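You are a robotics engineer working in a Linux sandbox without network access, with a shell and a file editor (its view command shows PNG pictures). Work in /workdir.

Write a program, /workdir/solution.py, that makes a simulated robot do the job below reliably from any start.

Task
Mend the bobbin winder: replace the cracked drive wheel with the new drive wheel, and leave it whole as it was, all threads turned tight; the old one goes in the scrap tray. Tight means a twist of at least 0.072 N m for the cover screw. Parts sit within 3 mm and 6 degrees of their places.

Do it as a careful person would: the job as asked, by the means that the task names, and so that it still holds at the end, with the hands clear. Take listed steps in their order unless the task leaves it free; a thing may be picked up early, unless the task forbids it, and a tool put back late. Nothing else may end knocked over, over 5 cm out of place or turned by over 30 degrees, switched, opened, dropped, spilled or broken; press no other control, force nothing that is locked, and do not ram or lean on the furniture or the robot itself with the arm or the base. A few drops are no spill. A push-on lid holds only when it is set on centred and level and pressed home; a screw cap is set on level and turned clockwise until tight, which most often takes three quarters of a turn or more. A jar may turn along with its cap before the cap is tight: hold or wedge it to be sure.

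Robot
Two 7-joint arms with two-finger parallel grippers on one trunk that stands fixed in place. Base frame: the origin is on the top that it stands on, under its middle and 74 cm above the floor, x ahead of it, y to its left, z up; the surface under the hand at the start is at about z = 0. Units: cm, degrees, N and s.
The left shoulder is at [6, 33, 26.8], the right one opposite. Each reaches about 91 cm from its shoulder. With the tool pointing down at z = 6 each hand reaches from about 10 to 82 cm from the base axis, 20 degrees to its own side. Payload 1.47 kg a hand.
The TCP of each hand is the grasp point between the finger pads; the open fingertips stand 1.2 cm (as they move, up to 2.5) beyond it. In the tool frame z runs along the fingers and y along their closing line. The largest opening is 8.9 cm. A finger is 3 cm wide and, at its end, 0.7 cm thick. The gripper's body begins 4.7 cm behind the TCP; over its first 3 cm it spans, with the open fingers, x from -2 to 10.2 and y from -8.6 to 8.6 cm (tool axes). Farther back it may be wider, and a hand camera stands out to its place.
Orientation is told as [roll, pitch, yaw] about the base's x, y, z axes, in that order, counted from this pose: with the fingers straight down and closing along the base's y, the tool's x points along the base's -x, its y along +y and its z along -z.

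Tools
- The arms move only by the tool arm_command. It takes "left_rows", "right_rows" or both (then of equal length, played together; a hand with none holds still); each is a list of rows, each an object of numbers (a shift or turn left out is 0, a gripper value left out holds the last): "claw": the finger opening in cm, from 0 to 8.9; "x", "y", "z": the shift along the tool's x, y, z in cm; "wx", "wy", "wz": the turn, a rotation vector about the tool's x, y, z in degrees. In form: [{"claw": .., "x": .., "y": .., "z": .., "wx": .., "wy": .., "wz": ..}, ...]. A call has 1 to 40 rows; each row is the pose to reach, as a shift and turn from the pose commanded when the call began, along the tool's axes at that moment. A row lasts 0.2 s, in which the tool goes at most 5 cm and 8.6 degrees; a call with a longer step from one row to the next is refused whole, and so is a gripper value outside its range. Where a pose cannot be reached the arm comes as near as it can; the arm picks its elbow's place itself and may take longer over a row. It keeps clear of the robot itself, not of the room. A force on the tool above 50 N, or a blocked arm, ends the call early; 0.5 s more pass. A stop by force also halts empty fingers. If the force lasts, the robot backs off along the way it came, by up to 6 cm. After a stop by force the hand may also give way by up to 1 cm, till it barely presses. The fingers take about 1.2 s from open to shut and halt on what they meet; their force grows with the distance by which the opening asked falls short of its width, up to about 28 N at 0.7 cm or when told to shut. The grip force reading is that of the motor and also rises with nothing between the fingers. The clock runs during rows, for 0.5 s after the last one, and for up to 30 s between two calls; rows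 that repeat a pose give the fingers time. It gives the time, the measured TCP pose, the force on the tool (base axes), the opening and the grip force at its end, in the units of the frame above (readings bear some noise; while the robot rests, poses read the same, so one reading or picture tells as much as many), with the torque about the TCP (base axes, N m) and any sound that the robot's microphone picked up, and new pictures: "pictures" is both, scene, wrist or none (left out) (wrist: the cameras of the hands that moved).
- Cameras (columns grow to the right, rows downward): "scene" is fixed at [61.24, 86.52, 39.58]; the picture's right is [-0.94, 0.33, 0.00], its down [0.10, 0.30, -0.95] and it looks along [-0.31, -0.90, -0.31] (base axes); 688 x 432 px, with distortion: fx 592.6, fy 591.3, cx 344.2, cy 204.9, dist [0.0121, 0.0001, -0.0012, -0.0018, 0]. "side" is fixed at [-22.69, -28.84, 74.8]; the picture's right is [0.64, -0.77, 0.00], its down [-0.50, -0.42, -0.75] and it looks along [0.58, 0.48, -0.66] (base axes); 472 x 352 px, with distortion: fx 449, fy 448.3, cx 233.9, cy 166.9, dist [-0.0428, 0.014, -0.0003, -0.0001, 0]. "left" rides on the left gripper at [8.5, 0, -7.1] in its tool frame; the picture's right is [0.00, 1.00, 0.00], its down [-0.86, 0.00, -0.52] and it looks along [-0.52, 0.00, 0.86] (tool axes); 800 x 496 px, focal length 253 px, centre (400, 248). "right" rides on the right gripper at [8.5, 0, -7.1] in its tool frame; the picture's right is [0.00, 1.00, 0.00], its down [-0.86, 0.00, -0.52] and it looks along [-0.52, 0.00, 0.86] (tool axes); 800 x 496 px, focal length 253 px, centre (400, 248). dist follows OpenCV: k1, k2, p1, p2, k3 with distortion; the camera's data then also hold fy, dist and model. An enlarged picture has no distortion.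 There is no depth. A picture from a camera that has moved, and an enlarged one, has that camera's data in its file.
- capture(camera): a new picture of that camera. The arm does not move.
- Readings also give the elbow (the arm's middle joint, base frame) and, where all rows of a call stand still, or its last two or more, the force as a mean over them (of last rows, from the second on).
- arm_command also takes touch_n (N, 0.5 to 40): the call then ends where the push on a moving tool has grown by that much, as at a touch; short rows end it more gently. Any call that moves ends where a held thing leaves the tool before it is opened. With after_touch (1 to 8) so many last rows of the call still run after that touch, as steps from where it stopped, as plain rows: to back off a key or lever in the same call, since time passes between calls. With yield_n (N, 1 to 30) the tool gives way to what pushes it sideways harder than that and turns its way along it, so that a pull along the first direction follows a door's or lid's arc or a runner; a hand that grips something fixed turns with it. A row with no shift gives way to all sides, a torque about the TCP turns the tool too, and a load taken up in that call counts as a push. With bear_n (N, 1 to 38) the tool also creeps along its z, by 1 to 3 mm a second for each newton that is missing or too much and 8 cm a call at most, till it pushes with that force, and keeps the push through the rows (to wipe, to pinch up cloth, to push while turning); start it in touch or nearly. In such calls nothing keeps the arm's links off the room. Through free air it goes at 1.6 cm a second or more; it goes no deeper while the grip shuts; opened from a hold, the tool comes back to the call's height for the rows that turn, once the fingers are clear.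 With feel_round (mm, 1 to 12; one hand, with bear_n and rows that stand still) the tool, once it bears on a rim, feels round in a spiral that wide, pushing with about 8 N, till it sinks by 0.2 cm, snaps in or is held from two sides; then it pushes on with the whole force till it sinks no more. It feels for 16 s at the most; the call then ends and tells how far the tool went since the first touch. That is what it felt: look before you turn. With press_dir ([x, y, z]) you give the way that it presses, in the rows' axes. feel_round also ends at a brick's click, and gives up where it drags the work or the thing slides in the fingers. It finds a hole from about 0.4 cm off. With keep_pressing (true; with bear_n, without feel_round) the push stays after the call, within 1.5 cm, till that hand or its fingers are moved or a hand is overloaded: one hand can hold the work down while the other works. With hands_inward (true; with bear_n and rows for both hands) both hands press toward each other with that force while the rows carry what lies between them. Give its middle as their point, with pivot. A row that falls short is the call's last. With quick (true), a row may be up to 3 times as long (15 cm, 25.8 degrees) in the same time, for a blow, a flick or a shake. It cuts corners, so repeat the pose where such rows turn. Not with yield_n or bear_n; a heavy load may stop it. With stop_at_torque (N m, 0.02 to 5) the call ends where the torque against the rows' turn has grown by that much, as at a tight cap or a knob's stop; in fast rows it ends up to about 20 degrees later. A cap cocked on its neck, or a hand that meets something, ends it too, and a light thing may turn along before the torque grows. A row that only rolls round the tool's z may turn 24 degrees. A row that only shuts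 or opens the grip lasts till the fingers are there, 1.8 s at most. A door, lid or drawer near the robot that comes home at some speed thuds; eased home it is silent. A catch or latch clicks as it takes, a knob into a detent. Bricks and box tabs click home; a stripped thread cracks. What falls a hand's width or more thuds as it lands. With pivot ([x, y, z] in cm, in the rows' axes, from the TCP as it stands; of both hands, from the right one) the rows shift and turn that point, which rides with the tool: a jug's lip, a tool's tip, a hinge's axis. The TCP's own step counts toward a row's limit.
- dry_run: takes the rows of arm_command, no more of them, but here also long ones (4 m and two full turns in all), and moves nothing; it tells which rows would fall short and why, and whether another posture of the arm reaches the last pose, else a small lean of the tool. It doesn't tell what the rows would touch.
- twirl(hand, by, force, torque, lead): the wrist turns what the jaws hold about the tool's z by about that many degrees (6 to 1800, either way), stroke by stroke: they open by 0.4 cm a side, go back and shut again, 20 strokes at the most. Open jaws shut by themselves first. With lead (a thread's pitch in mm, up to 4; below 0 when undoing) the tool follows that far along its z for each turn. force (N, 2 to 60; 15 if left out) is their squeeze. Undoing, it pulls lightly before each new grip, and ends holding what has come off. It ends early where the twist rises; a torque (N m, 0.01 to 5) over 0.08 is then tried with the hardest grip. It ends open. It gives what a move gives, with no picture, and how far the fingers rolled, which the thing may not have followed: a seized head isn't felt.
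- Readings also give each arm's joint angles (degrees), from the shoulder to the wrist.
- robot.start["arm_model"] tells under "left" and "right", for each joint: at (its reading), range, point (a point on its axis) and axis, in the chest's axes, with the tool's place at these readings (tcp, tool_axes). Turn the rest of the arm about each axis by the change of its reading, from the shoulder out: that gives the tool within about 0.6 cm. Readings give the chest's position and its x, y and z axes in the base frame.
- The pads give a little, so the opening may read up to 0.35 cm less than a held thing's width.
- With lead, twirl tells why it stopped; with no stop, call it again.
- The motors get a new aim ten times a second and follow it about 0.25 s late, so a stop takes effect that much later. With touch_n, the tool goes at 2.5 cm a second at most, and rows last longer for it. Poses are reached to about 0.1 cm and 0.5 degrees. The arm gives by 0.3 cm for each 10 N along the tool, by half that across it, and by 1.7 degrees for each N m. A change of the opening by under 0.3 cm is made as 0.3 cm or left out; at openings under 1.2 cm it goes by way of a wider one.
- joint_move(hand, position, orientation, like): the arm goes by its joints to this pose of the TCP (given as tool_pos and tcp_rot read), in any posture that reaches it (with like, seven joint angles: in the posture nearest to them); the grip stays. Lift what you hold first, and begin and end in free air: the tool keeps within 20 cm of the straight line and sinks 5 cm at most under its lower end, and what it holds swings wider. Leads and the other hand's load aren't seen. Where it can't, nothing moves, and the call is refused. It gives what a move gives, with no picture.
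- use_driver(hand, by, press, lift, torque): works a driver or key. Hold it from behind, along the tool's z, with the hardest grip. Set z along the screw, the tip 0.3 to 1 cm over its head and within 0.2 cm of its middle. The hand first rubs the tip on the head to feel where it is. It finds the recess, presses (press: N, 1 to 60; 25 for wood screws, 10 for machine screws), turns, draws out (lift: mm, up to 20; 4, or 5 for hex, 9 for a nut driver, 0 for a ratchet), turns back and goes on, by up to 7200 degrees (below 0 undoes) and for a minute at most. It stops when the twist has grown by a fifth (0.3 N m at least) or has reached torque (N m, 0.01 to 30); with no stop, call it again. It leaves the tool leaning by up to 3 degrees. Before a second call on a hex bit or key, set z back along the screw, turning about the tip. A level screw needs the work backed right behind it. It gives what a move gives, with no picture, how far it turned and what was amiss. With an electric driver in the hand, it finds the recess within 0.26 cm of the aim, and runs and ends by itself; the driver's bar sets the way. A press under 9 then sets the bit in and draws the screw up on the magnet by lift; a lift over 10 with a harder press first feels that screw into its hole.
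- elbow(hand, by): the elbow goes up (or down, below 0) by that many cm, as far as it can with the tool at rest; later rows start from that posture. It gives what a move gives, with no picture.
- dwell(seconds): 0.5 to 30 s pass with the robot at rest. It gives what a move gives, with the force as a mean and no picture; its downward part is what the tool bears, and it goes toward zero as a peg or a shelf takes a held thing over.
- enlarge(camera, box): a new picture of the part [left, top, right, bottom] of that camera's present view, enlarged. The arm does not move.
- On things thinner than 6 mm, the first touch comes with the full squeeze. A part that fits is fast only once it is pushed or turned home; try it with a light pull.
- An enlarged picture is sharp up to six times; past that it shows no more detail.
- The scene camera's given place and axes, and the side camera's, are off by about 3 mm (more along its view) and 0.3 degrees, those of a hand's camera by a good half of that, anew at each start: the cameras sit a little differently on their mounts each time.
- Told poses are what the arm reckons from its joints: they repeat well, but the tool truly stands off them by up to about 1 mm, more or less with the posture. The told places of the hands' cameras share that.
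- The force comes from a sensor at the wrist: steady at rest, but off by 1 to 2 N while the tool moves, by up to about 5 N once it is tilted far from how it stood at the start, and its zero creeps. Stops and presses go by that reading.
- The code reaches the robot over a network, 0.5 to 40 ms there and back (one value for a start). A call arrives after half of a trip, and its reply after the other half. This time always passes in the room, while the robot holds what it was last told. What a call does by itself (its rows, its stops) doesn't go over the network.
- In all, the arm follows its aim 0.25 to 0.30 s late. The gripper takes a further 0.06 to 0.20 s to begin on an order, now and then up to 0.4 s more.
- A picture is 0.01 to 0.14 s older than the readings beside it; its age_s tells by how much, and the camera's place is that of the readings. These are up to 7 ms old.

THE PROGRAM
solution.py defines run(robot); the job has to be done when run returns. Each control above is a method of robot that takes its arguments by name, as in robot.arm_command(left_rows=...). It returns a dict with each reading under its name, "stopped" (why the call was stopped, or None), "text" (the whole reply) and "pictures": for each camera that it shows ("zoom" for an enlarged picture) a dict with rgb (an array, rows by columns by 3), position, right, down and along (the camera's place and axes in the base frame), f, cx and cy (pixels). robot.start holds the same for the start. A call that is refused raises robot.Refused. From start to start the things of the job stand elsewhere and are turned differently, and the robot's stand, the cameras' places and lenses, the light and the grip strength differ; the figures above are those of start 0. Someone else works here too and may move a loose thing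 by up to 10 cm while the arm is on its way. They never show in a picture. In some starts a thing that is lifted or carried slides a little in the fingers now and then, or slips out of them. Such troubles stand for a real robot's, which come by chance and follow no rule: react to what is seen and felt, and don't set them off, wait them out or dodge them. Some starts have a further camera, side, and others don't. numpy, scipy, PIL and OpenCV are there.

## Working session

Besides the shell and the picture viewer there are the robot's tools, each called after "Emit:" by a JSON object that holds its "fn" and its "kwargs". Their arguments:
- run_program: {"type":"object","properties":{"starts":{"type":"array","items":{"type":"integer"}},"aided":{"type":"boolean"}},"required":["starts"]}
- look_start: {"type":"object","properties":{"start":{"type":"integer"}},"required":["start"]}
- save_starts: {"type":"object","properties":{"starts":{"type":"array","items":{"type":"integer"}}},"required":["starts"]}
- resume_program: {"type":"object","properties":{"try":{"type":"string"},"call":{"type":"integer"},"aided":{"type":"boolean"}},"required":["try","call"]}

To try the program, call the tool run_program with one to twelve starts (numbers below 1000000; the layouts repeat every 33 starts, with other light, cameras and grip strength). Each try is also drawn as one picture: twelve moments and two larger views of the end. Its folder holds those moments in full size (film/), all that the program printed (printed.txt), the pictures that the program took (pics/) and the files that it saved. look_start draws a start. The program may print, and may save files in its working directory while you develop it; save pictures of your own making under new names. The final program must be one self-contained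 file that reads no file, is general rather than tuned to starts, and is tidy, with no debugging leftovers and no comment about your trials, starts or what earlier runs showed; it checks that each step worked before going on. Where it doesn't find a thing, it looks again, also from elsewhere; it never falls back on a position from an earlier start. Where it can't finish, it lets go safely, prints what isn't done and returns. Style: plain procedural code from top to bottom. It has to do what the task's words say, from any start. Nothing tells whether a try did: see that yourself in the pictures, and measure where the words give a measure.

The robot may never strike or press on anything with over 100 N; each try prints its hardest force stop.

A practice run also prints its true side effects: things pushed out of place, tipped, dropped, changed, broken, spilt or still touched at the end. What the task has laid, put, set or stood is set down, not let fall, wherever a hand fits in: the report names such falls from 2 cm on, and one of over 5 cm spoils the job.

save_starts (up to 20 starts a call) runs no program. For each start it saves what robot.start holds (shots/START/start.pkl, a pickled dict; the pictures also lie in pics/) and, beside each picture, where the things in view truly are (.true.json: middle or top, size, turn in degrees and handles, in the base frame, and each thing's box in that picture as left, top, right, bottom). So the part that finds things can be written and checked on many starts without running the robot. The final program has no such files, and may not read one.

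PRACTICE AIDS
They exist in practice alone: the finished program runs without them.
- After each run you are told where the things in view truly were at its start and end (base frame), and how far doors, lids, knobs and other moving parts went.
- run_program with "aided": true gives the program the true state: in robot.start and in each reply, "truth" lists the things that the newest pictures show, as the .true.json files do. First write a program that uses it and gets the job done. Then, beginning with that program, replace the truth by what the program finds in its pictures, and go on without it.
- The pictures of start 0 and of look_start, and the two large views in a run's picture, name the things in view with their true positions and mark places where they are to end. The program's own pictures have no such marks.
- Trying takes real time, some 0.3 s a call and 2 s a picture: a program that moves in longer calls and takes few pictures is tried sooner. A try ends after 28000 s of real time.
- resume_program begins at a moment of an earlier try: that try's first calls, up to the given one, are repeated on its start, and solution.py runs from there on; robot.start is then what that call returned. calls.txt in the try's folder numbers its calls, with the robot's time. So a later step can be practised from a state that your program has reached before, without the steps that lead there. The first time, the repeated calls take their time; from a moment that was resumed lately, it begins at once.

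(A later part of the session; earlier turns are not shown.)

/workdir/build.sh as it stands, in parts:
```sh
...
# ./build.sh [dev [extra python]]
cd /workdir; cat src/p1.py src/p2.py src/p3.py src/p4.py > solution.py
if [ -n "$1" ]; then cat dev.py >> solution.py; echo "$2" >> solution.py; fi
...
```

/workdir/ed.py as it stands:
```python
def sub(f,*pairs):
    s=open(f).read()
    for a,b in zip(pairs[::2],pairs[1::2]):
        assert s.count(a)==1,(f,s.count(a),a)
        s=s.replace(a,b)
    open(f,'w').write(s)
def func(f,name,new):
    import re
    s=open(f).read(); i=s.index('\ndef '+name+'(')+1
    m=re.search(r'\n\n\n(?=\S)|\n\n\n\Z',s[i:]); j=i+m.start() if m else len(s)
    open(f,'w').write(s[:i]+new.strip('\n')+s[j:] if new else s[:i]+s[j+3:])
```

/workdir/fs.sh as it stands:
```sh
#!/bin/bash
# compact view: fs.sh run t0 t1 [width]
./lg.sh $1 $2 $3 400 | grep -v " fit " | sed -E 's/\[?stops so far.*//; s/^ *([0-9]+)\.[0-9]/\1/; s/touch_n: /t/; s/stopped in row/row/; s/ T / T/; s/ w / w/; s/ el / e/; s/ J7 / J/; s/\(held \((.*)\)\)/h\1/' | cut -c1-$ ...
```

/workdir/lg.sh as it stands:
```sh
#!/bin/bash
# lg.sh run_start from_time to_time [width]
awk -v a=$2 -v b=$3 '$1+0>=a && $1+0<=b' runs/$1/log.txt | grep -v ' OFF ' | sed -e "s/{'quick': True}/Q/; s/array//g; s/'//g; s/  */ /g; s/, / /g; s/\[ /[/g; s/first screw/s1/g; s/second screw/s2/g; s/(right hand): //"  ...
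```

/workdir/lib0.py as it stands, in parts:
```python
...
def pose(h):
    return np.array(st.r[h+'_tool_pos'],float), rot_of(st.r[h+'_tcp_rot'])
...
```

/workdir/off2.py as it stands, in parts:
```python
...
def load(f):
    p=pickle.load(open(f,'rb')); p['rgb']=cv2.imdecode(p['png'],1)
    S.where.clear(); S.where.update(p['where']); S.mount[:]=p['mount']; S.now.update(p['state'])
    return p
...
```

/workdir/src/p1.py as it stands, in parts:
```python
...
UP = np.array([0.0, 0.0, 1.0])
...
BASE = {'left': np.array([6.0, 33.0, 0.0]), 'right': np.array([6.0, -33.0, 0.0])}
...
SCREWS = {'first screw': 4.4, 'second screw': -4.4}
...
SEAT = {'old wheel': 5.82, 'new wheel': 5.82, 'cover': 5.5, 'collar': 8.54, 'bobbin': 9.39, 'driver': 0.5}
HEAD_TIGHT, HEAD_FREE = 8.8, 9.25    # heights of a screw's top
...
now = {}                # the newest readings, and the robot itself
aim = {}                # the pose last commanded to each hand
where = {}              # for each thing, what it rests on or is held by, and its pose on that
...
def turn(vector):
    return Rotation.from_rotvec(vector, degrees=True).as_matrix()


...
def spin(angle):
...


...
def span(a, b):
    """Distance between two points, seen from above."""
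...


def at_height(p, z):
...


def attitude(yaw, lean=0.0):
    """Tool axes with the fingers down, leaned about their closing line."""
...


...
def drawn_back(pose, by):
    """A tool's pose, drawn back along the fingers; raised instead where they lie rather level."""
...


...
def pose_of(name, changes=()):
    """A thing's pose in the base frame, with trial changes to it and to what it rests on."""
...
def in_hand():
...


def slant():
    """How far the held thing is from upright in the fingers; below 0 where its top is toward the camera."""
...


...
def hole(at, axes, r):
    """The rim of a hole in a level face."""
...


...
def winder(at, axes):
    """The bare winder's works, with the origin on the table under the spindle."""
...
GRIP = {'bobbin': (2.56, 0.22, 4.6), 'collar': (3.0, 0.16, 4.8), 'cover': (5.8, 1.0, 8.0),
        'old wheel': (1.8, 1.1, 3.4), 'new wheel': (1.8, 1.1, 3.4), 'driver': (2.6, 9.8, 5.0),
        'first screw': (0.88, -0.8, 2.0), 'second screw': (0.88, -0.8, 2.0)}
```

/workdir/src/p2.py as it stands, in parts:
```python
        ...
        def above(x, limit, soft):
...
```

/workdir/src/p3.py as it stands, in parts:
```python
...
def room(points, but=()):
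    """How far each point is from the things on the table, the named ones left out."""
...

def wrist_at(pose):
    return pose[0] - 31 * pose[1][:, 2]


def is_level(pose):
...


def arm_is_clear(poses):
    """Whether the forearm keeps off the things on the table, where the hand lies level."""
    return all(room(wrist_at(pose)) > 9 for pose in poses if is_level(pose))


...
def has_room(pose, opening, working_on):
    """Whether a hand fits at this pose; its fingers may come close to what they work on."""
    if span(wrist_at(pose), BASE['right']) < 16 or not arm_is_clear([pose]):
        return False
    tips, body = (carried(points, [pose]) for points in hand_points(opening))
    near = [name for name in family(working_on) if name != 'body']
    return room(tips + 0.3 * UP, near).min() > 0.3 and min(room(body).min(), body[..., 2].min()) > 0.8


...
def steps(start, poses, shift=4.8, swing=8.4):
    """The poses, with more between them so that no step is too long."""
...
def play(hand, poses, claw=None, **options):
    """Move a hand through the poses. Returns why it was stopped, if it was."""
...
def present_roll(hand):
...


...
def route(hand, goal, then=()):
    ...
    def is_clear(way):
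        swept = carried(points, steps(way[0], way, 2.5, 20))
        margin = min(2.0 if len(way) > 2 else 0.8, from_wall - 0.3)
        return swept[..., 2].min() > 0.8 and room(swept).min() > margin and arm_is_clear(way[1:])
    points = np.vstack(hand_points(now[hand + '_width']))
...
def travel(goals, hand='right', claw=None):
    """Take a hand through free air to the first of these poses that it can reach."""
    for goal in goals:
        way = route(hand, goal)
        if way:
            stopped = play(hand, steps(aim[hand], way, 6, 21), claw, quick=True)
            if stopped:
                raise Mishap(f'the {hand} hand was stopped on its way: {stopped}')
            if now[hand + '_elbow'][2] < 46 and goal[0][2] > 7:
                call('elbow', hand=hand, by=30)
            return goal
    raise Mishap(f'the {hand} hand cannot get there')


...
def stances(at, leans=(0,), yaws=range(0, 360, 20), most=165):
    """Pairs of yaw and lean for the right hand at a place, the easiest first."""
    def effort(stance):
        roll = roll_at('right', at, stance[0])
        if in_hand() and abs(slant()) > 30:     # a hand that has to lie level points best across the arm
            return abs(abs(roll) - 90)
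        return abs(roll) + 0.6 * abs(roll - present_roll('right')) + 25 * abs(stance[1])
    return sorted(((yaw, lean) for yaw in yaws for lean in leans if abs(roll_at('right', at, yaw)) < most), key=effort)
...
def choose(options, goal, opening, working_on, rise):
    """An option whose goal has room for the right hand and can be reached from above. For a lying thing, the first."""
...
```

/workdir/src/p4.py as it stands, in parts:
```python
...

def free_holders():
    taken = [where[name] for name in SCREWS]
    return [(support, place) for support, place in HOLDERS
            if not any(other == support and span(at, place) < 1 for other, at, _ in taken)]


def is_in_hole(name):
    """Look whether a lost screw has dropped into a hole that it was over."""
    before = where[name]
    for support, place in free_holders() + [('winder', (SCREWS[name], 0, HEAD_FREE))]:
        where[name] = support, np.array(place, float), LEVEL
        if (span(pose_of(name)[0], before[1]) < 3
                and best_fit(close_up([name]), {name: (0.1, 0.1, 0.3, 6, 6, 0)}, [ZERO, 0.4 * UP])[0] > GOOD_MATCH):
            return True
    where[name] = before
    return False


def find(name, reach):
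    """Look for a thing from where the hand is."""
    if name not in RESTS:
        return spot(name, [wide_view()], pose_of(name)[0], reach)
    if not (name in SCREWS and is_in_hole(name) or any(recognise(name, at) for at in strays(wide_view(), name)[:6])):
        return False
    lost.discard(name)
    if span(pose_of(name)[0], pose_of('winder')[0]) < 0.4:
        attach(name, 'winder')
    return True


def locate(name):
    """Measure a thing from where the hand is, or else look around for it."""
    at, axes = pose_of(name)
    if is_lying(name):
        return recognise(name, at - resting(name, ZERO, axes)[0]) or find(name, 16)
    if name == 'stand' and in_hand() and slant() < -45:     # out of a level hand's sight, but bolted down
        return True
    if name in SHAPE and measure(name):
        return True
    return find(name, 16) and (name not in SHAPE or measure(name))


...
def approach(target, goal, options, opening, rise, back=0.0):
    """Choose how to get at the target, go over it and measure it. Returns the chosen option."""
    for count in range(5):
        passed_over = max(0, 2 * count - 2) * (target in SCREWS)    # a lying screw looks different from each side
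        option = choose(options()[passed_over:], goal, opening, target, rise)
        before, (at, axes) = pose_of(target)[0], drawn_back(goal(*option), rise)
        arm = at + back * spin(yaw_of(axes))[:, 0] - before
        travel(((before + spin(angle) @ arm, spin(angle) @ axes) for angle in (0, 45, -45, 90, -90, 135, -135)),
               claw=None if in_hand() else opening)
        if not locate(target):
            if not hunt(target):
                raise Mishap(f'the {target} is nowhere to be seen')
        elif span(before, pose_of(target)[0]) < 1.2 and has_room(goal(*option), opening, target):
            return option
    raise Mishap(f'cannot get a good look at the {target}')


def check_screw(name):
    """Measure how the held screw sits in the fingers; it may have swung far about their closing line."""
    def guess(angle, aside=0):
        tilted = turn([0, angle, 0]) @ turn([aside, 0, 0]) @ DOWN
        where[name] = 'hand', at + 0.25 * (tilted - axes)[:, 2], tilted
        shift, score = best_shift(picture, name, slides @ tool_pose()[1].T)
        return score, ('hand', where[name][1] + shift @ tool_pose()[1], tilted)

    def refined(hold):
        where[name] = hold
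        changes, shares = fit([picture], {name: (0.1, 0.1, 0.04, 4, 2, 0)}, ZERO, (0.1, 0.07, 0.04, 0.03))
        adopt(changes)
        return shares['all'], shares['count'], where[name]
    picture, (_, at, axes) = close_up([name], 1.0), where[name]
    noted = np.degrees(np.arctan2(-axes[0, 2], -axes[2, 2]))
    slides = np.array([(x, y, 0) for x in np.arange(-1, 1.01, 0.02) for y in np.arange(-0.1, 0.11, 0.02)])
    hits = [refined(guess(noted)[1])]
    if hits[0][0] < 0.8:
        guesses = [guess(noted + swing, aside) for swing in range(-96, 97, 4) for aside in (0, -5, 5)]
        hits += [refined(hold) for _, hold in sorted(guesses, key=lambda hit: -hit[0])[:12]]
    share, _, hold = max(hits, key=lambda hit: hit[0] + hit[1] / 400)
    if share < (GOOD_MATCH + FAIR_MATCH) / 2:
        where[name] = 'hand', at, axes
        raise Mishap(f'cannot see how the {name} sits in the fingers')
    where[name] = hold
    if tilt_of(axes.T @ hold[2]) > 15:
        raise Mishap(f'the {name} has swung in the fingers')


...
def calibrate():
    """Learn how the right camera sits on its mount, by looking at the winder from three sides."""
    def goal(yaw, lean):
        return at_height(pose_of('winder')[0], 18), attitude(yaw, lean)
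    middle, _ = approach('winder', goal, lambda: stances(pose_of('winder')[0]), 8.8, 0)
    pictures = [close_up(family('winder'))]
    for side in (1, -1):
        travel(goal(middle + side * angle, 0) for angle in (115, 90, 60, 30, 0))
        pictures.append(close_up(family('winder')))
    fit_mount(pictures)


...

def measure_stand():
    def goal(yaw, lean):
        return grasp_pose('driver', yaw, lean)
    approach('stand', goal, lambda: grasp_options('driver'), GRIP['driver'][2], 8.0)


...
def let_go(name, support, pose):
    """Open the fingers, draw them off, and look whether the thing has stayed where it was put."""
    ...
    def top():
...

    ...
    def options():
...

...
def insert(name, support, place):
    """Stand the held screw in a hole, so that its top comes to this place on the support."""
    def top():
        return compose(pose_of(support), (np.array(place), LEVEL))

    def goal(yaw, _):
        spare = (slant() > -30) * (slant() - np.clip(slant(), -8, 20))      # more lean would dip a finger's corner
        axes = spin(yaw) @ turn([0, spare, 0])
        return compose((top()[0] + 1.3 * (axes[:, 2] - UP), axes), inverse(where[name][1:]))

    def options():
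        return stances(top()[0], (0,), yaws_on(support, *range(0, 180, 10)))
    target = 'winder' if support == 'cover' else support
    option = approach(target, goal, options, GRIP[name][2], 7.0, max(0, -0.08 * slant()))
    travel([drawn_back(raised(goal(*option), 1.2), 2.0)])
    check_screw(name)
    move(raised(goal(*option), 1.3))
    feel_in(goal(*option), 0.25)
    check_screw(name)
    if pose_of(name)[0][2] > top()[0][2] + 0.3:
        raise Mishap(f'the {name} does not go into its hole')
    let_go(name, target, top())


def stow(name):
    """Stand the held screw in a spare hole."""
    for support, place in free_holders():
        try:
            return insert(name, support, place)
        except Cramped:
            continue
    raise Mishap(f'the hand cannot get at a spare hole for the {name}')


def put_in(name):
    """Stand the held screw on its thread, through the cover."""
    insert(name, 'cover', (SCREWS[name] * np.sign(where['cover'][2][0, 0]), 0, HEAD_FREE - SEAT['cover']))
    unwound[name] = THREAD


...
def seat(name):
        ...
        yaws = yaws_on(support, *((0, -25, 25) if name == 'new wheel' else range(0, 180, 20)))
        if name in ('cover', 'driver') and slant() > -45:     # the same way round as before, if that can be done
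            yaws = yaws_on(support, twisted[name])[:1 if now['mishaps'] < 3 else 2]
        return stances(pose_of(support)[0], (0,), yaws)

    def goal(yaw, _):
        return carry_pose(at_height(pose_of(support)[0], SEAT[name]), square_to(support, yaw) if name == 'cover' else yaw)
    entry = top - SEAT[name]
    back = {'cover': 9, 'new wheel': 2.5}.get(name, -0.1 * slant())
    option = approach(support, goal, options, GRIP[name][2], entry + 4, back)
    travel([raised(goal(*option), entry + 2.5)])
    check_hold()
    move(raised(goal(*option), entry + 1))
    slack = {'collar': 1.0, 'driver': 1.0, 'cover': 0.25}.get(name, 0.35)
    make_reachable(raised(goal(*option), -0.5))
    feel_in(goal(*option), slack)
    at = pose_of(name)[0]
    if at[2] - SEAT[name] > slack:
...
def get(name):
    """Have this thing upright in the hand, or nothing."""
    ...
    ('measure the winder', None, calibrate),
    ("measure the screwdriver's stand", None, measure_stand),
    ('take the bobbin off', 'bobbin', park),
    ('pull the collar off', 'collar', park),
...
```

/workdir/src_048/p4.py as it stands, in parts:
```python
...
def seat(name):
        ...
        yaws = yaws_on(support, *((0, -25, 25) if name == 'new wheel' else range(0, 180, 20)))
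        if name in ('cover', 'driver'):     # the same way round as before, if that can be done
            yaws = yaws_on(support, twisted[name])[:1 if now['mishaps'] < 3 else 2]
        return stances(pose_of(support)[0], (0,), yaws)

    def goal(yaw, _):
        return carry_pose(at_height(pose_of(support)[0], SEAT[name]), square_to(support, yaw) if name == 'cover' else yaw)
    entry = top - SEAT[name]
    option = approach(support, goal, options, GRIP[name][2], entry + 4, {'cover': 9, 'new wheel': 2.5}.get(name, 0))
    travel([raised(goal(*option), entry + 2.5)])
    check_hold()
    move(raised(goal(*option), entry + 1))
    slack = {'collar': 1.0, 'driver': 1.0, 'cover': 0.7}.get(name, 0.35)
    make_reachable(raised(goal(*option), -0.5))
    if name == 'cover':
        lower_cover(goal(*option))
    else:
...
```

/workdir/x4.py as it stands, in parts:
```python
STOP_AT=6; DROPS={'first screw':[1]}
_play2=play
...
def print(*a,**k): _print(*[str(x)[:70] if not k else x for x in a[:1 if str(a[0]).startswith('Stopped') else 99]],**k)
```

```bash
cd /workdir && ./fs.sh 078_start114 262 376 185 | grep -v -E "search|OFF|truth|elbow" | awk '/unreach/{n++; next} {if(n) print "   unreach x" n; n=0; print}' | head -90
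```

```text
263 #191 r 9 Q [34.31 -6.85 9.11] [0.2 0.0 -51.9] F [-0.4 -0.3 0.3] T-0.01 w2.58 e56 J-84 
263 #192 RECOG 23 s1 [35.37 -8.15 0. ] True [35.5 -8.32 0.39] 78 [([16.9 -24.9 8.0] 0) ([35.3 -8.2 0.4] 78)] cpu 0.4
265 #194 r 1 Q [34.59 -6.82 6.58] [0.1 0.1 -55.9] F [-0.4 -0.4 0.4] T-0.01 w2.58 e56 J-83 
266 #196 r 1 [34.46 -6.91 3.97] [-0.1 0.1 -56.0] F [-0.7 -0.1 0.1] T0.0 w2.58 e55 J-86 
267 #197 r 3 {t5} [34.53 -6.84 2.58] [-0.1 0.1 -56.0] F [-0.7 -0.2 0.3] T0.0 w2.58 e55 J-88 
268 #198 r 1 [34.52 -6.85 2.57] [-0.1 0.1 -56.0] F [-0.6 -0.1 0.2] T0.0 w0.87 e55 J-88 
270 #199 r 6 {t12} [34.5 -6.84 4.75] [-0.1 0.1 -56.0] F [-0.7 -0.3 0.1] T0.0 w0.87 e56 J-85 h[35.04 -7.66 2.73] 
272 #200 r 6 [34.5 -6.86 12.79] [-0.1 0.1 -56.0] F [-0.4 -0.2 0.0] T0.0 w0.87 e56 J-78 h[35.04 -7.68 10.77] 
272 #200 > insert s1 stand (-6 0 4.9) -78
276 #204 r 7 Q [43.19 -39.97 13.37] [0.5 78.2 -137.6] F [-0.7 -0.4 0.1] T-0.01 w0.87 e44 J-145 h[44.5  -38.79 11.99] 
   unreach x1
277 #206 MISHAP <run_path>.Mishap: the right hand cannot get there
281 #209 r 2 {t10} [43.09 -39.96 18.26] [0.2 78.2 -137.9] F [-0.5 -0.6 0.1] T0.02 w0.87 e56 J-152 h[44.4  -38.77 16.88] 
283 #212 r 4 Q [43.09 -40.03 20.01] [-0.1 -0.1 -138.2] F [-0.5 -0.2 0.5] T-0.01 w0.87 e47 J-90 h[42.35 -40.68 18. ] 
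283 #212 > insert s1 stand (-6 0 4.9) -78
   unreach x1
286 #218 r 6 Q [42.66 -20.25 13.33] [-0.6 78.2 131.7] F [-0.3 -0.5 0.1] T0.08 w0.87 e38 J-32 h[43.86 -21.55 11.95] 
289 #221 r 2 Q [46.86 -25.0 9.51] [0.1 78.1 132.0] F [-0.6 -0.5 0.2] T0.11 w0.87 e40 J-8 h[48.04 -26.31 8.13] 
290 #223 SCREW 24 0.93 0.93 -78 [0.21 -0.01 0. ] [48.12 -26.3 7.48] ([48.2 -26.4 7.5] 1)
291 #224 r 1 [46.95 -24.72 7.35] [3.3 78.0 131.0] F [-0.5 -0.3 0.1] T0.08 w0.87 e38 J-8 h[48.06 -26.15 6.17] [the right forearm leant on something up to 11 N]
293 #225 r 8 {t4} [47.51 -24.72 7.05] [-3.0 77.9 124.3] F [-0.6 -0.4 0.0] T0.1 w0.87 e38 J-8 h[48.63 -26.14 5.86] row 8 the arm was blocked (forearm on something outside); the commanded
295 #226 r 4 {bear_n: 9 feel_round: 3} [47.51 -24.69 7.88] [-4.1 77.9 123.3] F [-0.4 -0.2 -0.1] T0.06 w0.87 e38 J-8 h[48.63 -26.11 6.69] row 4 the arm was blocked (forearm on something 
297 #227 r 11 {t4} [47.65 -24.58 6.73] [-0.9 78.0 126.8] F [-0.7 -0.3 0.5] T0.1 w0.87 e37 J-8 h[48.77 -26.  5.55] row 11 the arm was blocked (forearm on something outside); the commande
299 #228 r 4 {bear_n: 9 feel_round: 3} [47.65 -24.58 6.73] [-2.1 78.0 125.5] F [-0.5 -0.2 0.5] T0.08 w0.87 e37 J-8 h[48.77 -26.  5.55] row 3 the arm was blocked (forearm on something ou
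300 #229 r 5 {t4} [47.64 -24.59 6.74] [-1.4 78.0 126.2] F [-0.5 -0.2 -0.1] T0.07 w0.87 e37 J-8 h[48.76 -26.01 5.56] row 4 the arm was blocked (forearm on something outside); the command
301 #230 r 4 {bear_n: 9 feel_round: 3} [47.65 -24.58 6.73] [-2.7 78.0 124.9] F [-0.4 -0.3 0.3] T0.07 w0.87 e37 J-8 h[48.77 -26.  5.55] row 4 the arm was blocked (forearm on something ou
301 #231 SCREW 25 0.97 0.97 -78 [0.02 -0.02 -0. ] [48.8 -25.98 4.77] ([48.8 -26.1 4.8] 2)
301 #231 MISHAP <run_path>.Mishap: the s1 does not go into its hole
304 #234 r 2 {t10} [47.66 -24.55 11.69] [-2.8 78.0 124.8] F [-0.5 -0.3 0.1] T0.08 w0.87 e41 J-12 h[48.8  -25.96 10.53] [hardest press of base trunk or arm so far: 57 N 
307 #237 r 4 Q [47.61 -24.55 19.99] [0.2 0.2 127.5] F [-0.6 -0.1 0.5] T-0.01 w0.87 e52 J-106 h[47.17 -23.94 17.97] [hardest press of base trunk or arm so far: 57 N 
307 #237 > insert s1 stand (-6 0 4.9) -78
   unreach x1
309 #244 r 4 Q [42.97 -19.99 13.01] [3.0 77.9 131.8] F [-0.6 -0.5 0.3] T0.12 w0.87 e42 J-14 h[44.12 -21.39 11.84] [hardest press of base trunk or arm so far: 57 N 
312 #247 r 2 Q [46.93 -24.75 9.22] [4.1 78.2 132.5] F [-0.5 -0.5 0.1] T0.09 w0.87 e40 J-9 h[48.07 -26.16 8.06] [hardest press of base trunk or arm so far: 57 N 
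313 #249 SCREW 26 0.92 0.92 -78 [-0.02 0. -0. ] [48.07 -26.17 7.25] ([48.1 -26.3 7.3] 1)
314 #250 r 1 [46.91 -24.74 7.54] [4.1 78.2 132.4] F [-0.8 -0.5 0.3] T0.13 w0.87 e38 J-8 h[48.05 -26.15 6.37] row 1 the arm was blocked; the commanded pose is now the measured one [the r
316 #251 r 9 {t4} [47.32 -24.64 7.44] [-2.8 78.3 125.4] F [-0.7 -0.3 0.2] T0.1 w0.87 e38 J-7 h[48.47 -26.04 6.27] row 6 the arm was blocked (forearm on something outside); the commanded
318 #252 r 4 {bear_n: 9 feel_round: 3} [47.87 -24.46 7.02] [-10.0 78.1 118.1] F [-0.7 -0.4 0.1] T0.12 w0.87 e38 J-6 h[49.04 -25.84 5.85] row 4 the arm was blocked (forearm on something 
319 #253 r 7 {t4} [47.91 -24.41 6.82] [-8.0 78.1 120.0] F [-0.5 -0.4 0.0] T0.08 w0.87 e37 J-7 h[49.07 -25.8  5.65] row 3 the arm was blocked (forearm on something outside); the commande
320 #254 r 4 {bear_n: 9 feel_round: 3} [47.92 -24.4 6.81] [-9.2 78.0 118.9] F [-0.5 -0.2 0.2] T0.07 w0.87 e37 J-6 h[49.09 -25.78 5.64] row 3 the arm was blocked (forearm on something ou
321 #255 r 6 {t4} [47.9 -24.42 6.83] [-6.0 78.2 122.1] F [-0.5 -0.3 0.1] T0.09 w0.87 e37 J-7 h[49.06 -25.81 5.66] row 4 the arm was blocked (forearm on something outside); the commanded
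322 #256 r 4 {bear_n: 9 feel_round: 3} [47.91 -24.41 6.82] [-7.4 78.1 120.7] F [-0.5 -0.2 0.1] T0.07 w0.87 e37 J-7 h[49.07 -25.8  5.65] row 3 the arm was blocked (forearm on something o
322 #257 SCREW 27 0.94 0.94 -78 [0.02 0.03 -0. ] [49.07 -25.8 4.87] ([49.1 -25.9 4.9] 3)
322 #257 MISHAP <run_path>.Mishap: the s1 does not go into its hole
325 #260 r 2 {t10} [47.92 -24.45 11.76] [-7.2 78.1 120.9] F [-0.4 -0.6 0.2] T0.1 w0.87 e41 J-11 h[49.06 -25.86 10.61] [hardest press of base trunk or arm so far: 57 N 
327 #263 r 4 Q [47.95 -24.39 19.98] [-0.1 0.1 128.0] F [-0.6 -0.6 0.4] T0.0 w0.87 e52 J-106 h[47.49 -23.79 17.97] [hardest press of base trunk or arm so far: 57 N 
327 #263 > park s1 -78
330 #266 r 8 Q [36.25 -9.01 4.79] [0.2 0.0 139.9] F [-0.6 -0.1 0.1] T0.0 w0.87 e50 J-82 h[35.67 -8.53 2.78] [hardest press of base trunk or arm so far: 57 N 
333 #268 r 11 {t3} [36.24 -9.02 2.59] [0.3 0.0 139.9] F [-0.5 -0.5 0.8] T0.0 w0.87 e49 J-80 h[35.66 -8.54 0.58] row 11 TOUCH [hardest press of base trunk or arm so far: 57 N 
334 #269 r 1 [36.23 -9.02 2.58] [0.3 0.0 139.9] F [-0.6 -0.2 0.1] T0.0 w2.01 e49 J-80 [hardest press of base trunk or arm so far: 57 N 
335 #270 r 2 [36.27 -9.01 7.9] [0.1 0.0 139.9] F [0.0 0.0 0.2] T-0.02 w2.01 e51 J-83 [hardest press of base trunk or arm so far: 57 N 
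335 #270 > take s1 
335 #271 STRAYS 028_wide s1 12 [35.25 -8.09 0. ] [32.57 -18.5 5.52] [26.92 -22.61 5.52] [33.46 -17.13 0. ] cpu 1.1
335 #272 RECOG 29 s1 [35.25 -8.09 0. ] True [35.58 -8.4 0.8 ] 180 [([16.9 -24.9 8.0] 0) ([35.1 -8.0 0.4] 78)] cpu 0.4
338 #275 r 5 Q [36.3 -7.82 9.13] [0.0 0.1 -139.8] F [-0.5 -0.5 0.0] T-0.01 w2.58 e50 J-149 [hardest press of base trunk or arm so far: 57 N 
338 #276 RECOG 30 s1 [35.58 -8.4 0. ] True [34.97 -7.95 0.39] 78 [([16.9 -24.9 8.0] 0) ([35.1 -8.0 0.4] 78)] cpu 0.4
340 #278 r 1 Q [35.55 -7.3 6.49] [-0.1 0.0 -133.9] F [-0.3 -0.3 0.1] T-0.01 w2.58 e49 J-151 [hardest press of base trunk or arm so far: 57 N 
341 #280 r 1 [35.67 -7.4 4.11] [0.0 0.1 -134.0] F [-0.8 0.0 0.3] T-0.01 w2.58 e48 J-149 [hardest press of base trunk or arm so far: 57 N 
342 #281 r 3 {t5} [35.68 -7.34 2.63] [0.0 0.1 -134.0] F [-0.4 -0.4 0.3] T-0.02 w2.58 e47 J-148 [hardest press of base trunk or arm so far: 57 N 
344 #282 r 1 [35.68 -7.33 2.64] [0.0 0.1 -134.0] F [-0.4 -0.4 0.6] T-0.01 w1.63 e47 J-148 [hardest press of base trunk or arm so far: 57 N 
346 #283 r 6 {t12} [35.65 -7.36 4.85] [0.0 0.1 -134.0] F [-0.5 -0.5 0.3] T0.0 w1.63 e48 J-150 h[35.5  -8.52 2.76] [hardest press of base trunk or arm so far: 57 N 
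347 #284 r 6 [35.6 -7.34 12.83] [0.0 0.1 -134.0] F [-0.6 -0.4 0.3] T-0.01 w1.63 e50 J-152 h[35.45 -8.5  10.74] [hardest press of base trunk or arm so far: 57 N 
347 #284 > park s1 78
349 #287 r 5 Q [35.91 -8.73 4.8] [0.1 -0.1 139.9] F [-0.6 -0.2 0.5] T0.0 w1.63 e50 J-76 h[34.73 -8.66 2.72] [hardest press of base trunk or arm so far: 57 N 
352 #289 r 11 {t3} [35.91 -8.67 2.6] [0.2 -0.1 140.1] F [-0.5 -0.5 1.1] T0.0 w1.63 e49 J-74 h[34.73 -8.61 0.52] row 11 TOUCH [hardest press of base trunk or arm so far: 57 N 
353 #290 r 1 [35.91 -8.67 2.59] [0.2 -0.1 140.1] F [-0.7 -0.4 0.4] T0.01 w2.77 e49 J-74 [hardest press of base trunk or arm so far: 57 N 
354 #291 r 2 [35.96 -8.74 7.92] [0.1 -0.1 140.1] F [-0.6 -0.4 0.2] T-0.01 w2.77 e51 J-78 [hardest press of base trunk or arm so far: 57 N 
354 #291 > take s1 
354 #292 STRAYS 031_wide s1 10 [35.16 -8.1 0. ] [32.57 -18.53 5.52] [33.68 -17.98 0. ] [26.88 -22.56 5.52] cpu 1.1
354 #293 RECOG 32 s1 [35.16 -8.1 0. ] True [35.28 -8.02 0.39] 78 [([16.9 -24.9 8.0] 0) ([35.3 -8.1 0.4] 78)] cpu 0.4
   unreach x1
357 #297 r 4 Q [33.82 -9.06 9.08] [0.1 0.1 -143.9] F [-0.4 -0.3 0.5] T-0.01 w2.77 e50 J-140 [hardest press of base trunk or arm so far: 57 N 
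357 #298 RECOG 33 s1 [35.22 -8.1 0. ] False [([16.9 -24.9 8.0] 0) ([35.3 -8.1 0.4] 78)] cpu 0.4
357 #299 STRAYS 034_wide s1 14 [35.27 -8.27 0. ] [33.85 -18.85 0. ] [48.02 -35.07 0. ] [14.27 -11.34 0.4 ] cpu 1.2
357 #300 RECOG 35 s1 [35.27 -8.27 0. ] False [([16.9 -24.9 8.0] 0) ([35.3 -8.1 0.4] 78)] cpu 0.4
357 #301 RECOG 36 s1 [33.85 -18.85 0. ] False [([16.9 -24.9 8.0] 0) ([35.3 -8.1 0.4] 78)] cpu 0.4
357 #302 RECOG 37 s1 [48.02 -35.07 0. ] False [([16.9 -24.9 8.0] 0) ([35.3 -8.1 0.4] 78)] cpu 0.4
357 #303 RECOG 38 s1 [14.27 -11.34 0.4 ] False [([16.9 -24.9 8.0] 0) ([35.3 -8.1 0.4] 78)] cpu 0.4
357 #304 RECOG 39 s1 [36.23 -38.42 0. ] False [([16.9 -24.9 8.0] 0) ([35.3 -8.1 0.4] 78)] cpu 0.4
357 #305 RECOG 40 s1 [33.24 -27.14 5.52] False [([16.9 -24.9 8.0] 0) ([35.3 -8.1 0.4] 78)] cpu 0.4
357 #305 > hunt s1 
365 #308 r 10 Q [37.94 -33.05 40.06] [-0.3 12.0 179.7] F [-0.5 -0.1 0.2] T-0.01 w8.82 e53 J-143 [hardest press of base trunk or arm so far: 57 N 
365 #309 STRAYS 041_wide s1 14 [34.62 -8.34 0. ] [25.37 -21.15 8.44] [23.7 -7.11 0. ] [16.1 -23.26 8.44] cpu 1.9
365 #310 RECOG 42 s1 [34.62 -8.34 0. ] True [35.19 -8.06 0.39] 78 [([16.9 -24.9 8.0] 0) ([35.3 -8.1 0.4] 78)] cpu 0.4
370 #313 r 10 Q [34.06 -9.52 8.97] [0.3 -0.3 -128.0] F [-0.8 -0.1 0.0] T0.0 w2.58 e48 J-144 [hardest press of base trunk or arm so far: 57 N 
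370 #314 RECOG 43 s1 [35.11 -8.12 0. ] True [35.4 -8.06 0.39] 78 [([16.9 -24.9 8.0] 0) ([35.3 -8.1 0.4] 78)] cpu 0.4
371 #316 r 1 Q [34.31 -9.57 6.5] [-0.1 -0.1 -128.1] F [-0.4 -0.5 0.1] T-0.01 w2.58 e47 J-143 [hardest press of base trunk or arm so far: 57 N 
372 #318 r 1 [34.24 -9.53 4.02] [-0.2 0.0 -128.1] F [-0.2 -0.2 0.6] T0.0 w2.58 e46 J-140 [hardest press of base trunk or arm so far: 57 N 
373 #319 r 3 {t5} [34.26 -9.5 2.59] [-0.1 0.0 -128.1] F [-0.6 0.0 0.4] T-0.01 w2.58 e46 J-139 [hardest press of base trunk or arm so far: 57 N 
374 #320 r 1 [34.26 -9.5 2.59] [-0.1 0.1 -128.1] F [-0.6 -0.1 0.4] T-0.01 w0.0 e46 J-139 [hardest press of base trunk or arm so far: 57 N 
```

```bash
cd /workdir && cat > fk.py <<'E'
from off2 import *
st=pickle.load(open(sorted(glob.glob('shots/*/start.pkl'))[0],'rb')); M=st['arm_model']['right']
def fk(q):
    R,t=np.eye(3),np.zeros(3); out=[]
    for j,a in zip(M['joints'],q):
        p,ax=np.array(j['point']),np.array(j['axis']); out.append(R@p+t+[0,0,26.8]); r=S.turn(ax*(a-j['at'])); t=t+R@(p-r@p); R=R@r
    return out,R@M['tcp']+t+[0,0,26.8]
if __name__=='__main__':
  for f in sorted(glob.glob('runs/07[68]*/*_first_screw.pkl')):
    p=pickle.load(open(f,'rb')); s=p['state']
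    if abs(s['right_tcp_rot'][1])>60 and s['right_tool_pos'][2]<8:
        o,t=fk(s['right_joint angles']); print(f[5:22],np.round(s['right_joint angles'][4:]),t,o[4],o[5],o[6])
E
python3 fk.py; grep -h -o "forearm leant on[^]]*" runs/07[68]*/log.txt | sort | uniq -c | head -3;  grep -l "forearm" runs/07[68]*/log.txt; grep -h -m1 -o "hardest press of base.*" runs/078_start114/log.txt | cut -c1-200
```

```text
      1 forearm leant on something, up to 11 N'
      1 forearm leant on something, up to 13 N', 'hardest press of base, trunk or arm so far: 57 N', 'stops so far: 10'
      1 forearm leant on something, up to 20 N', 'hardest press of base, trunk or arm so far: 57 N', 'stops so far: 13'
runs/076_start108/log.txt
runs/078_start108/log.txt
runs/078_start114/log.txt
hardest press of base, trunk or arm so far: 57 N', 'stops so far: 1']Traceback (most recent call last):
  File "/workdir/fk.py", line 12, in <module>
    o,t=fk(s['right_joint angles']); print(f[5:22],np.round(s['right_joint angles'][4:]),t,o[4],o[5],o[6])
        ~~^^^^^^^^^^^^^^^^^^^^^^^^^
  File "/workdir/fk.py", line 5, in fk
    for j,a in zip(M['joints'],q):
                   ~^^^^^^^^^^
KeyError: 'joints'
```

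```bash
cd /workdir && sed -i 's/s\/\\\[?stops so far.\*\/\/;/s\/\\[?(stops so far|hardest press).*\/\/;/' fs.sh && cat > fq.sh <<'E'
#!/bin/bash
./fs.sh $1 $2 $3 ${4:-185} | grep -v -E "search|OFF|truth|elbow|RECOG.* False" | awk '/unreach/{n++; next} {if(n) print "   unreach x" n; n=0; print}' | head -${5:-60}
E
chmod +x fq.sh; ./fq.sh 078_start137 266 281 260; echo; ./fq.sh 078_start136 321 346;  ./fs.sh 078_start114 276 278 260
```

```text
266 #206 r 6 {t12} [30.88 -38.3 4.75] [-0.1 0.2 -11.9] F [-0.2 -0.4 -0.2] T0.01 w0.89 e55 J161 h[31.83 -38.53 2.73] 
268 #207 r 6 [30.83 -38.36 12.78] [0.0 0.1 -11.9] F [0.0 -0.3 -0.2] T0.0 w0.89 e52 J160 h[31.79 -38.59 10.76] 
268 #207 > insert s1 stand (-6 0 4.9) -78
   unreach x4
268 #211 > insert s1 stand (-3.5 0 4.9) -78
274 #215 r 22 Q [43.91 -40.51 13.22] [1.5 78.1 -79.8] F [0.2 -1.0 -0.3] T-0.07 w0.89 e22 J-94 h[43.62 -38.77 11.84] 
279 #218 r 8 Q [42.92 -34.02 16.29] [5.3 79.8 -75.9] F [0.0 -0.5 5.3] T-0.08 w0.89 e49 J-145 h[42.63 -32.23 14.96] row 8 the force on the tool passed its limit at 64 N (the readings are from after the stop); the commanded pose is now the me 
279 #218 MISHAP <run_path>.Mishap: the right hand was stopped on its way: row 8 the force on the tool passed its limit at 64 N (the readings are from after the stop); the commanded pose is now the measured one

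322 #283 r 1 [25.9 -25.22 10.96] [0.0 0.1 -160.1] F [0.1 0.0 0.3] T-0.01 w3.39 e50 J-2 
324 #284 r 2 {t10} [25.89 -25.24 15.98] [0.0 0.1 -160.1] F [0.0 -0.1 0.2] T-0.01 w3.39 e48 J-2 
325 #285 > take s1 
326 #288 r 1 Q [25.92 -25.25 17.5] [0.0 0.1 -160.1] F [0.2 -0.1 0.2] T-0.01 w2.59 e48 J-2 
326 #289 RECOG 34 s1 [25.06 -25.54 8.41] True [24.94 -25.56 8.8 ] 78 [([16.4 -26.3 8.0] 0) ([24.6 -25.6 8.7] 71)] cpu 0.4
328 #291 r 1 Q [25.79 -25.25 15.02] [0.1 0.0 -160.1] F [-0.5 -0.1 0.7] T-0.01 w2.59 e48 J-2 
329 #293 r 1 [25.75 -25.27 12.39] [0.0 0.0 -160.1] F [0.2 0.0 0.3] T-0.01 w2.59 e49 J-2 
330 #294 r 3 {t5} [25.73 -25.29 10.94] [0.0 0.0 -160.1] F [-0.3 -0.2 0.4] T-0.01 w2.59 e50 J-2 
331 #295 r 1 [25.74 -25.29 10.95] [0.0 0.0 -160.1] F [0.0 -0.3 0.1] T0.0 w0.88 e50 J-2 
333 #296 r 6 {t12} [25.77 -25.27 13.21] [0.0 0.0 -160.1] F [-0.1 -0.3 0.0] T-0.01 w0.88 e49 J-2 h[24.23 -25.81 11.23] 
335 #297 r 6 [25.75 -25.26 21.16] [0.0 0.0 -160.1] F [0.1 -0.2 -0.1] T-0.01 w0.88 e47 J-2 h[24.21 -25.8  19.18] 
335 #297 > park s1 78
337 #300 r 10 Q [30.32 -50.7 4.75] [0.2 0.0 60.3] F [0.1 -0.1 0.2] T-0.01 w0.88 e57 J83 h[31.14 -49.29 2.77] 
340 #302 r 11 {t3} [30.39 -50.68 2.65] [0.2 0.0 60.4] F [0.0 -0.1 0.2] T-0.01 w0.4 e56 J83 h[31.2  -49.27 0.67] row 11 TOUCH 
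341 #303 r 1 [30.39 -50.68 2.65] [0.2 0.0 60.4] F [0.0 -0.2 0.1] T-0.01 w2.4 e56 J83 
345 #304 r 2 {t10} [30.41 -50.65 10.66] [0.1 0.0 60.3] F [0.2 -0.2 0.0] T-0.01 w2.4 e56 J83 
345 #304 END [0 14 28 38 58 108]
276 #204 r 7 Q [43.19 -39.97 13.37] [0.5 78.2 -137.6] F [-0.7 -0.4 0.1] T-0.01 w0.87 e44 J-145 h[44.5  -38.79 11.99] 
277 #205 elbow [9.49 -41.81 55.0]
277 #206 unreachable [(r 9)] [46.87 -24.92 9.49] -228 (row 5: joint 5 at its end (1 is at the shoulder); short by 2.5 cm and 14.0 degrees; anoth
277 #206 MISHAP <run_path>.Mishap: the right hand cannot get there
277 #208 truth [(in winder [24.1 -23.5 5.5] 11.0 0) (ive wheel [29.3 -44.9 1.1] 14.0 0) (eel cover [21.2 -24.1 7.0] 11.0 0) (bobbin [25.2 -8.0 0.6] 31.0 0) (ver screw [16.9 -24.9 8.0] 11.0 0) (ver screw [44.6 -38.7 11.4] -27.0 1) (in collar [36.3 -36.1 0.5] 14
```

```bash
cd /workdir && python3 - <<'E'
import pickle,glob
st=pickle.load(open(sorted(glob.glob('shots/*/start.pkl'))[0],'rb')); print(str(st['arm_model']['right'])[:900])
E
```

```text
{'at': [27.64, 7.24, 11.71, 89.76, -1.52, 83.16, -140.51], 'range': [[-175.0, 175.0], [-116.0, 118.0], [-175.0, 175.0], [-3.0, 181.0], [-175.0, 175.0], [-95.0, 178.0], [-175.0, 175.0]], 'point': [[6.0, -33.0, 0.0], [6.0, -33.0, 0.0], [9.27, -31.29, 29.07], [13.3, -27.98, 28.42], [40.4, -5.95, 32.03], [40.4, -5.95, 32.03], [46.28, -1.13, 22.33]], 'axis': [[0.0, 0.0, 1.0], [-0.4639, 0.8859, 0.0], [0.1117, 0.0585, 0.992], [-0.6325, 0.7741, 0.0256], [0.7669, 0.6306, -0.1193], [-0.6352, 0.7724, -0.0008], [0.0005, -0.0007, -1.0]], 'slides': [False, False, False, False, False, False, False], 'tcp': [46.28, -1.14, 7.35], 'tool_axes': [[-1.0, 0.0011, -0.0005], [0.0011, 1.0, -0.0007], [0.0005, -0.0007, -1.0]]}
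```

```bash
cd /workdir && python3 - <<'E'
from ed import *
sub('fk.py',"for j,a in zip(M['joints'],q):","for j,a in zip([{k:M[k][i] for k in ('point','axis','at')} for i in range(7)],q):","t,o[4],o[5],o[6])","t,o[5],'el',o[3])")
E
python3 fk.py; cat fs.sh | cut -c1-200
```

```text
076_start108/031_ [124. -84. -24.] [ 47.53 -22.     7.11] [41.83  3.16  5.95] el [ 24.7  -10.76  33.26]
076_start108/033_ [-111.  -78.   12.] [ 47.18 -27.58   6.59] [ 43.56 -53.08   4.63] el [ 30.06 -47.55  36.57]
076_start108/047_ [109. -71.  -7.] [ 47.73 -21.56   7.9 ] [32.18 -1.02  6.06] el [20.03 -9.23 37.96]
076_start108/049_ [-100.  -74.    5.] [ 46.67 -25.83   5.96] [ 37.49 -49.86   3.68] el [ 29.46 -47.66  37.79]
076_start109/020_ [  87.  105. -165.] [ 49.68 -28.68   5.95] [ 42.77 -50.68  17.59] el [ 29.64 -32.93  44.89]
076_start114/256_ [-118.  -58.   19.] [ 47.63 -28.1    6.38] [ 40.05 -52.76   5.16] el [ 24.08 -54.63  36.37]
076_start119/019_ [-40. 110. 166.] [ 37.62 -16.23   6.16] [37.02  6.6  18.21] el [ 24.02 -15.22  42.46]
076_start124/026_ [  80.   39. -172.] [ 45.5  -28.63   6.08] [ 30.94 -46.32  17.99] el [  9.9  -56.98  44.  ]
076_start125/029_ [-55.  56. 174.] [ 28.47 -35.19   6.33] [ 13.6  -17.99  18.58] el [  0.84 -16.85  51.27]
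078_start108/024_ [-107.  -80.   10.] [ 47.32 -25.83   6.39] [ 43.41 -51.27   4.21] el [ 31.15 -45.54  36.61]
078_start114/025_ [105. -75.  -8.] [ 47.65 -24.54   6.78] [32.81 -3.53  4.53] el [ 23.   -10.99  37.41]
078_start114/027_ [104. -76.  -7.] [ 47.9  -24.43   6.82] [32.88 -3.55  4.52] el [ 23.26 -11.19  37.41]
078_start114/048_ [-49. -83. -38.] [ 46.57 -26.99   6.46] [ 22.59 -36.58   6.46] el [ 28.42 -48.29  39.04]
078_start137/030_ [  83.   62. -175.] [ 39.86 -32.02   6.16] [ 24.89 -48.92  18.7 ] el [ 11.85 -48.87  51.3 ]
#!/bin/bash
# compact view: fs.sh run t0 t1 [width]
./lg.sh $1 $2 $3 400 | grep -v " fit " | sed -E 's/\[?(stops so far|hardest press).*//; s/^ *([0-9]+)\.[0-9]/\1/; s/touch_n: /t/; s/stopped in row/row/; s/ T / T/; s/ w / w/; s/ el / e/; s/ J7 / J/; s
```

```bash
cd /workdir && cat > e1.py <<'EOF'
from ed import *
P3,P4='src/p3.py','src/p4.py'
func(P3,'wrist_at','')
func(P3,'arm_is_clear','''
def wrist_is_clear(poses):
    """Whether the wrist, which may hang lower than a level hand, keeps off the table and the things on it."""
    wrists = [at - 25 * axes[:, 2] - 7.5 * UP for at, axes in filter(is_level, poses)]
    return all(wrist[2] > 4.5 and room(wrist) > 7 for wrist in wrists)
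''')
sub(P3,"    if span(wrist_at(pose), BASE['right']) < 16 or not arm_is_clear([pose]):","    if span(pose[0] - 31 * pose[1][:, 2], BASE['right']) < 16 or not wrist_is_clear([pose]):",
"arm_is_clear(way[1:])","wrist_is_clear(way[1:])",
'''            stopped = play(hand, steps(aim[hand], way, 6, 21), claw, quick=True)
''','''            quick = not (is_level(aim[hand]) or is_level(goal))
            stopped = play(hand, steps(aim[hand], way, *((6, 21) if quick else (2, 8))), claw, quick=quick)
''',
"            if now[hand + '_elbow'][2] < 46 and goal[0][2] > 7:","            if quick and now[hand + '_elbow'][2] < 46 and goal[0][2] > 7:",
"            return abs(abs(roll) - 90)\n","            return abs(abs(roll) - 95) + 0.1 * abs(roll - present_roll('right'))\n")
func(P4,'measure_stand','')
sub(P4,'''    ("measure the screwdriver's stand", None, measure_stand),
''','',
'''    if name == 'stand' and in_hand() and slant() < -45:     # out of a level hand's sight, but bolted down
        return True
''','',
'''    for count in range(5):
        passed_over''','''    if any(is_level(goal(*option)) for option in options()[:1]):    # a level hand cannot see what is under it
        look_at(target, 21)
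        option = choose(options(), goal, opening, target, rise)
        travel([drawn_back(goal(*option), rise)])
        return option
    for count in range(5):
        passed_over''',
'''def check_screw(name):
''','''def look_at(target, height):
    """Measure a thing from straight above. Returns the hand's yaw."""
    def goal(yaw, lean):
        return at_height(pose_of(target)[0], height), attitude(yaw, lean)
    return approach(target, goal, lambda: stances(pose_of(target)[0]), 8.8, 0)[0]


def check_screw(name):
''',
'''    def goal(yaw, lean):
        return at_height(pose_of('winder')[0], 18), attitude(yaw, lean)
    middle, _ = approach('winder', goal, lambda: stances(pose_of('winder')[0]), 8.8, 0)
''','''    middle = look_at('winder', 18)
''',
'''        travel(goal(middle + side * angle, 0) for angle in (115, 90, 60, 30, 0))
''','''        travel((at_height(pose_of('winder')[0], 18), attitude(middle + side * angle)) for angle in (115, 90, 60, 30, 0))
''',
'''        spare = (slant() > -30) * (slant() - np.clip(slant(), -8, 20))      # more lean would dip a finger's corner
        axes = spin(yaw) @ turn([0, spare, 0])
''','''        most = 8 if slant() > -30 else 60 + 2.3 * top()[0][2]   # more lean would dip a finger's corner, or the wrist
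        axes = spin(yaw) @ turn([0, slant() - np.clip(slant(), -most, 20), 0])
''',
"GRIP[name][2], 7.0, max(0, -0.08 * slant()))","GRIP[name][2], 7.0)",
"{'cover': 9, 'new wheel': 2.5}.get(name, -0.1 * slant())","{'cover': 9, 'new wheel': 2.5}.get(name, 0)",
'''    """Stand the held screw in a spare hole."""
    for support, place in free_holders():
''','''    """Stand the held screw in a spare hole. One that lies in the fingers goes rather into its own, higher up."""
    for support, place in own_holes(name) * bool(slant() < -30) + free_holders():
''',
'''    insert(name, 'cover', (SCREWS[name] * np.sign(where['cover'][2][0, 0]), 0, HEAD_FREE - SEAT['cover']))
''','''    insert(name, *own_holes(name)[0])
''',
'''    target = 'winder' if support == 'cover' else support
    option = approach(target, goal''','''    option = approach(support, goal''',
"    let_go(name, target, top())","    let_go(name, support, top())",
'''def free_holders():
''','''def own_holes(name):
    """The screw's hole in the cover, if that is on the winder."""
    return [('winder', (SCREWS[name], 0, HEAD_FREE))] * (where['cover'][0] == 'winder')


def free_holders():
''',
"free_holders() + [('winder', (SCREWS[name], 0, HEAD_FREE))]:","own_holes(name) + free_holders():")
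EOF
python3 e1.py && ./build.sh dev "" && grep -n "def insert" -A28 src/p4.py
```

```text
2017 solution.py
537:def insert(name, support, place):
538-    """Stand the held screw in a hole, so that its top comes to this place on the support."""
539-    def top():
540-        return compose(pose_of(support), (np.array(place), LEVEL))
541-
542-    def goal(yaw, _):
543-        most = 8 if slant() > -30 else 60 + 2.3 * top()[0][2]   # more lean would dip a finger's corner, or the wrist
544-        axes = spin(yaw) @ turn([0, slant() - np.clip(slant(), -most, 20), 0])
545-        return compose((top()[0] + 1.3 * (axes[:, 2] - UP), axes), inverse(where[name][1:]))
546-
547-    def options():
548-        return stances(top()[0], (0,), yaws_on(support, *range(0, 180, 10)))
549-    option = approach(support, goal, options, GRIP[name][2], 7.0)
550-    travel([drawn_back(raised(goal(*option), 1.2), 2.0)])
551-    check_screw(name)
552-    move(raised(goal(*option), 1.3))
553-    feel_in(goal(*option), 0.25)
554-    check_screw(name)
555-    if pose_of(name)[0][2] > top()[0][2] + 0.3:
556-        raise Mishap(f'the {name} does not go into its hole')
557-    let_go(name, support, top())
558-
559-
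560-def stow(name):
561-    """Stand the held screw in a spare hole. One that lies in the fingers goes rather into its own, higher up."""
562-    for support, place in own_holes(name) * bool(slant() < -30) + free_holders():
563-        try:
564-            return insert(name, support, place)
565-        except Cramped:
```

```bash
cd /workdir && cat > e1.py <<'EOF'
from ed import *
P3,P4='src/p3.py','src/p4.py'
sub(P4,'''    option = approach(support, goal, options, GRIP[name][2], 7.0)''','''    target = 'winder' if support == 'cover' else support
    option = approach(target, goal, options, GRIP[name][2], 7.0)''',
"    let_go(name, support, top())","    let_go(name, target, top())",
"    return [('winder', (SCREWS[name], 0, HEAD_FREE))] * (where['cover'][0] == 'winder')",
"""    support, _, axes = where['cover']
    return [('cover', (SCREWS[name] * np.sign(axes[0, 0]), 0, HEAD_FREE - SEAT['cover']))] * (support == 'winder')""",
"    if span(pose_of(name)[0], pose_of('winder')[0]) < 0.4:","    if where[name][0] == 'cover' or span(pose_of(name)[0], pose_of('winder')[0]) < 0.4:")
EOF
python3 e1.py && sed -i 's/STOP_AT=6/STOP_AT=5/' x4.py && ./build.sh dev "$(cat x4.py)"
```

```text
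2029 solution.py
```

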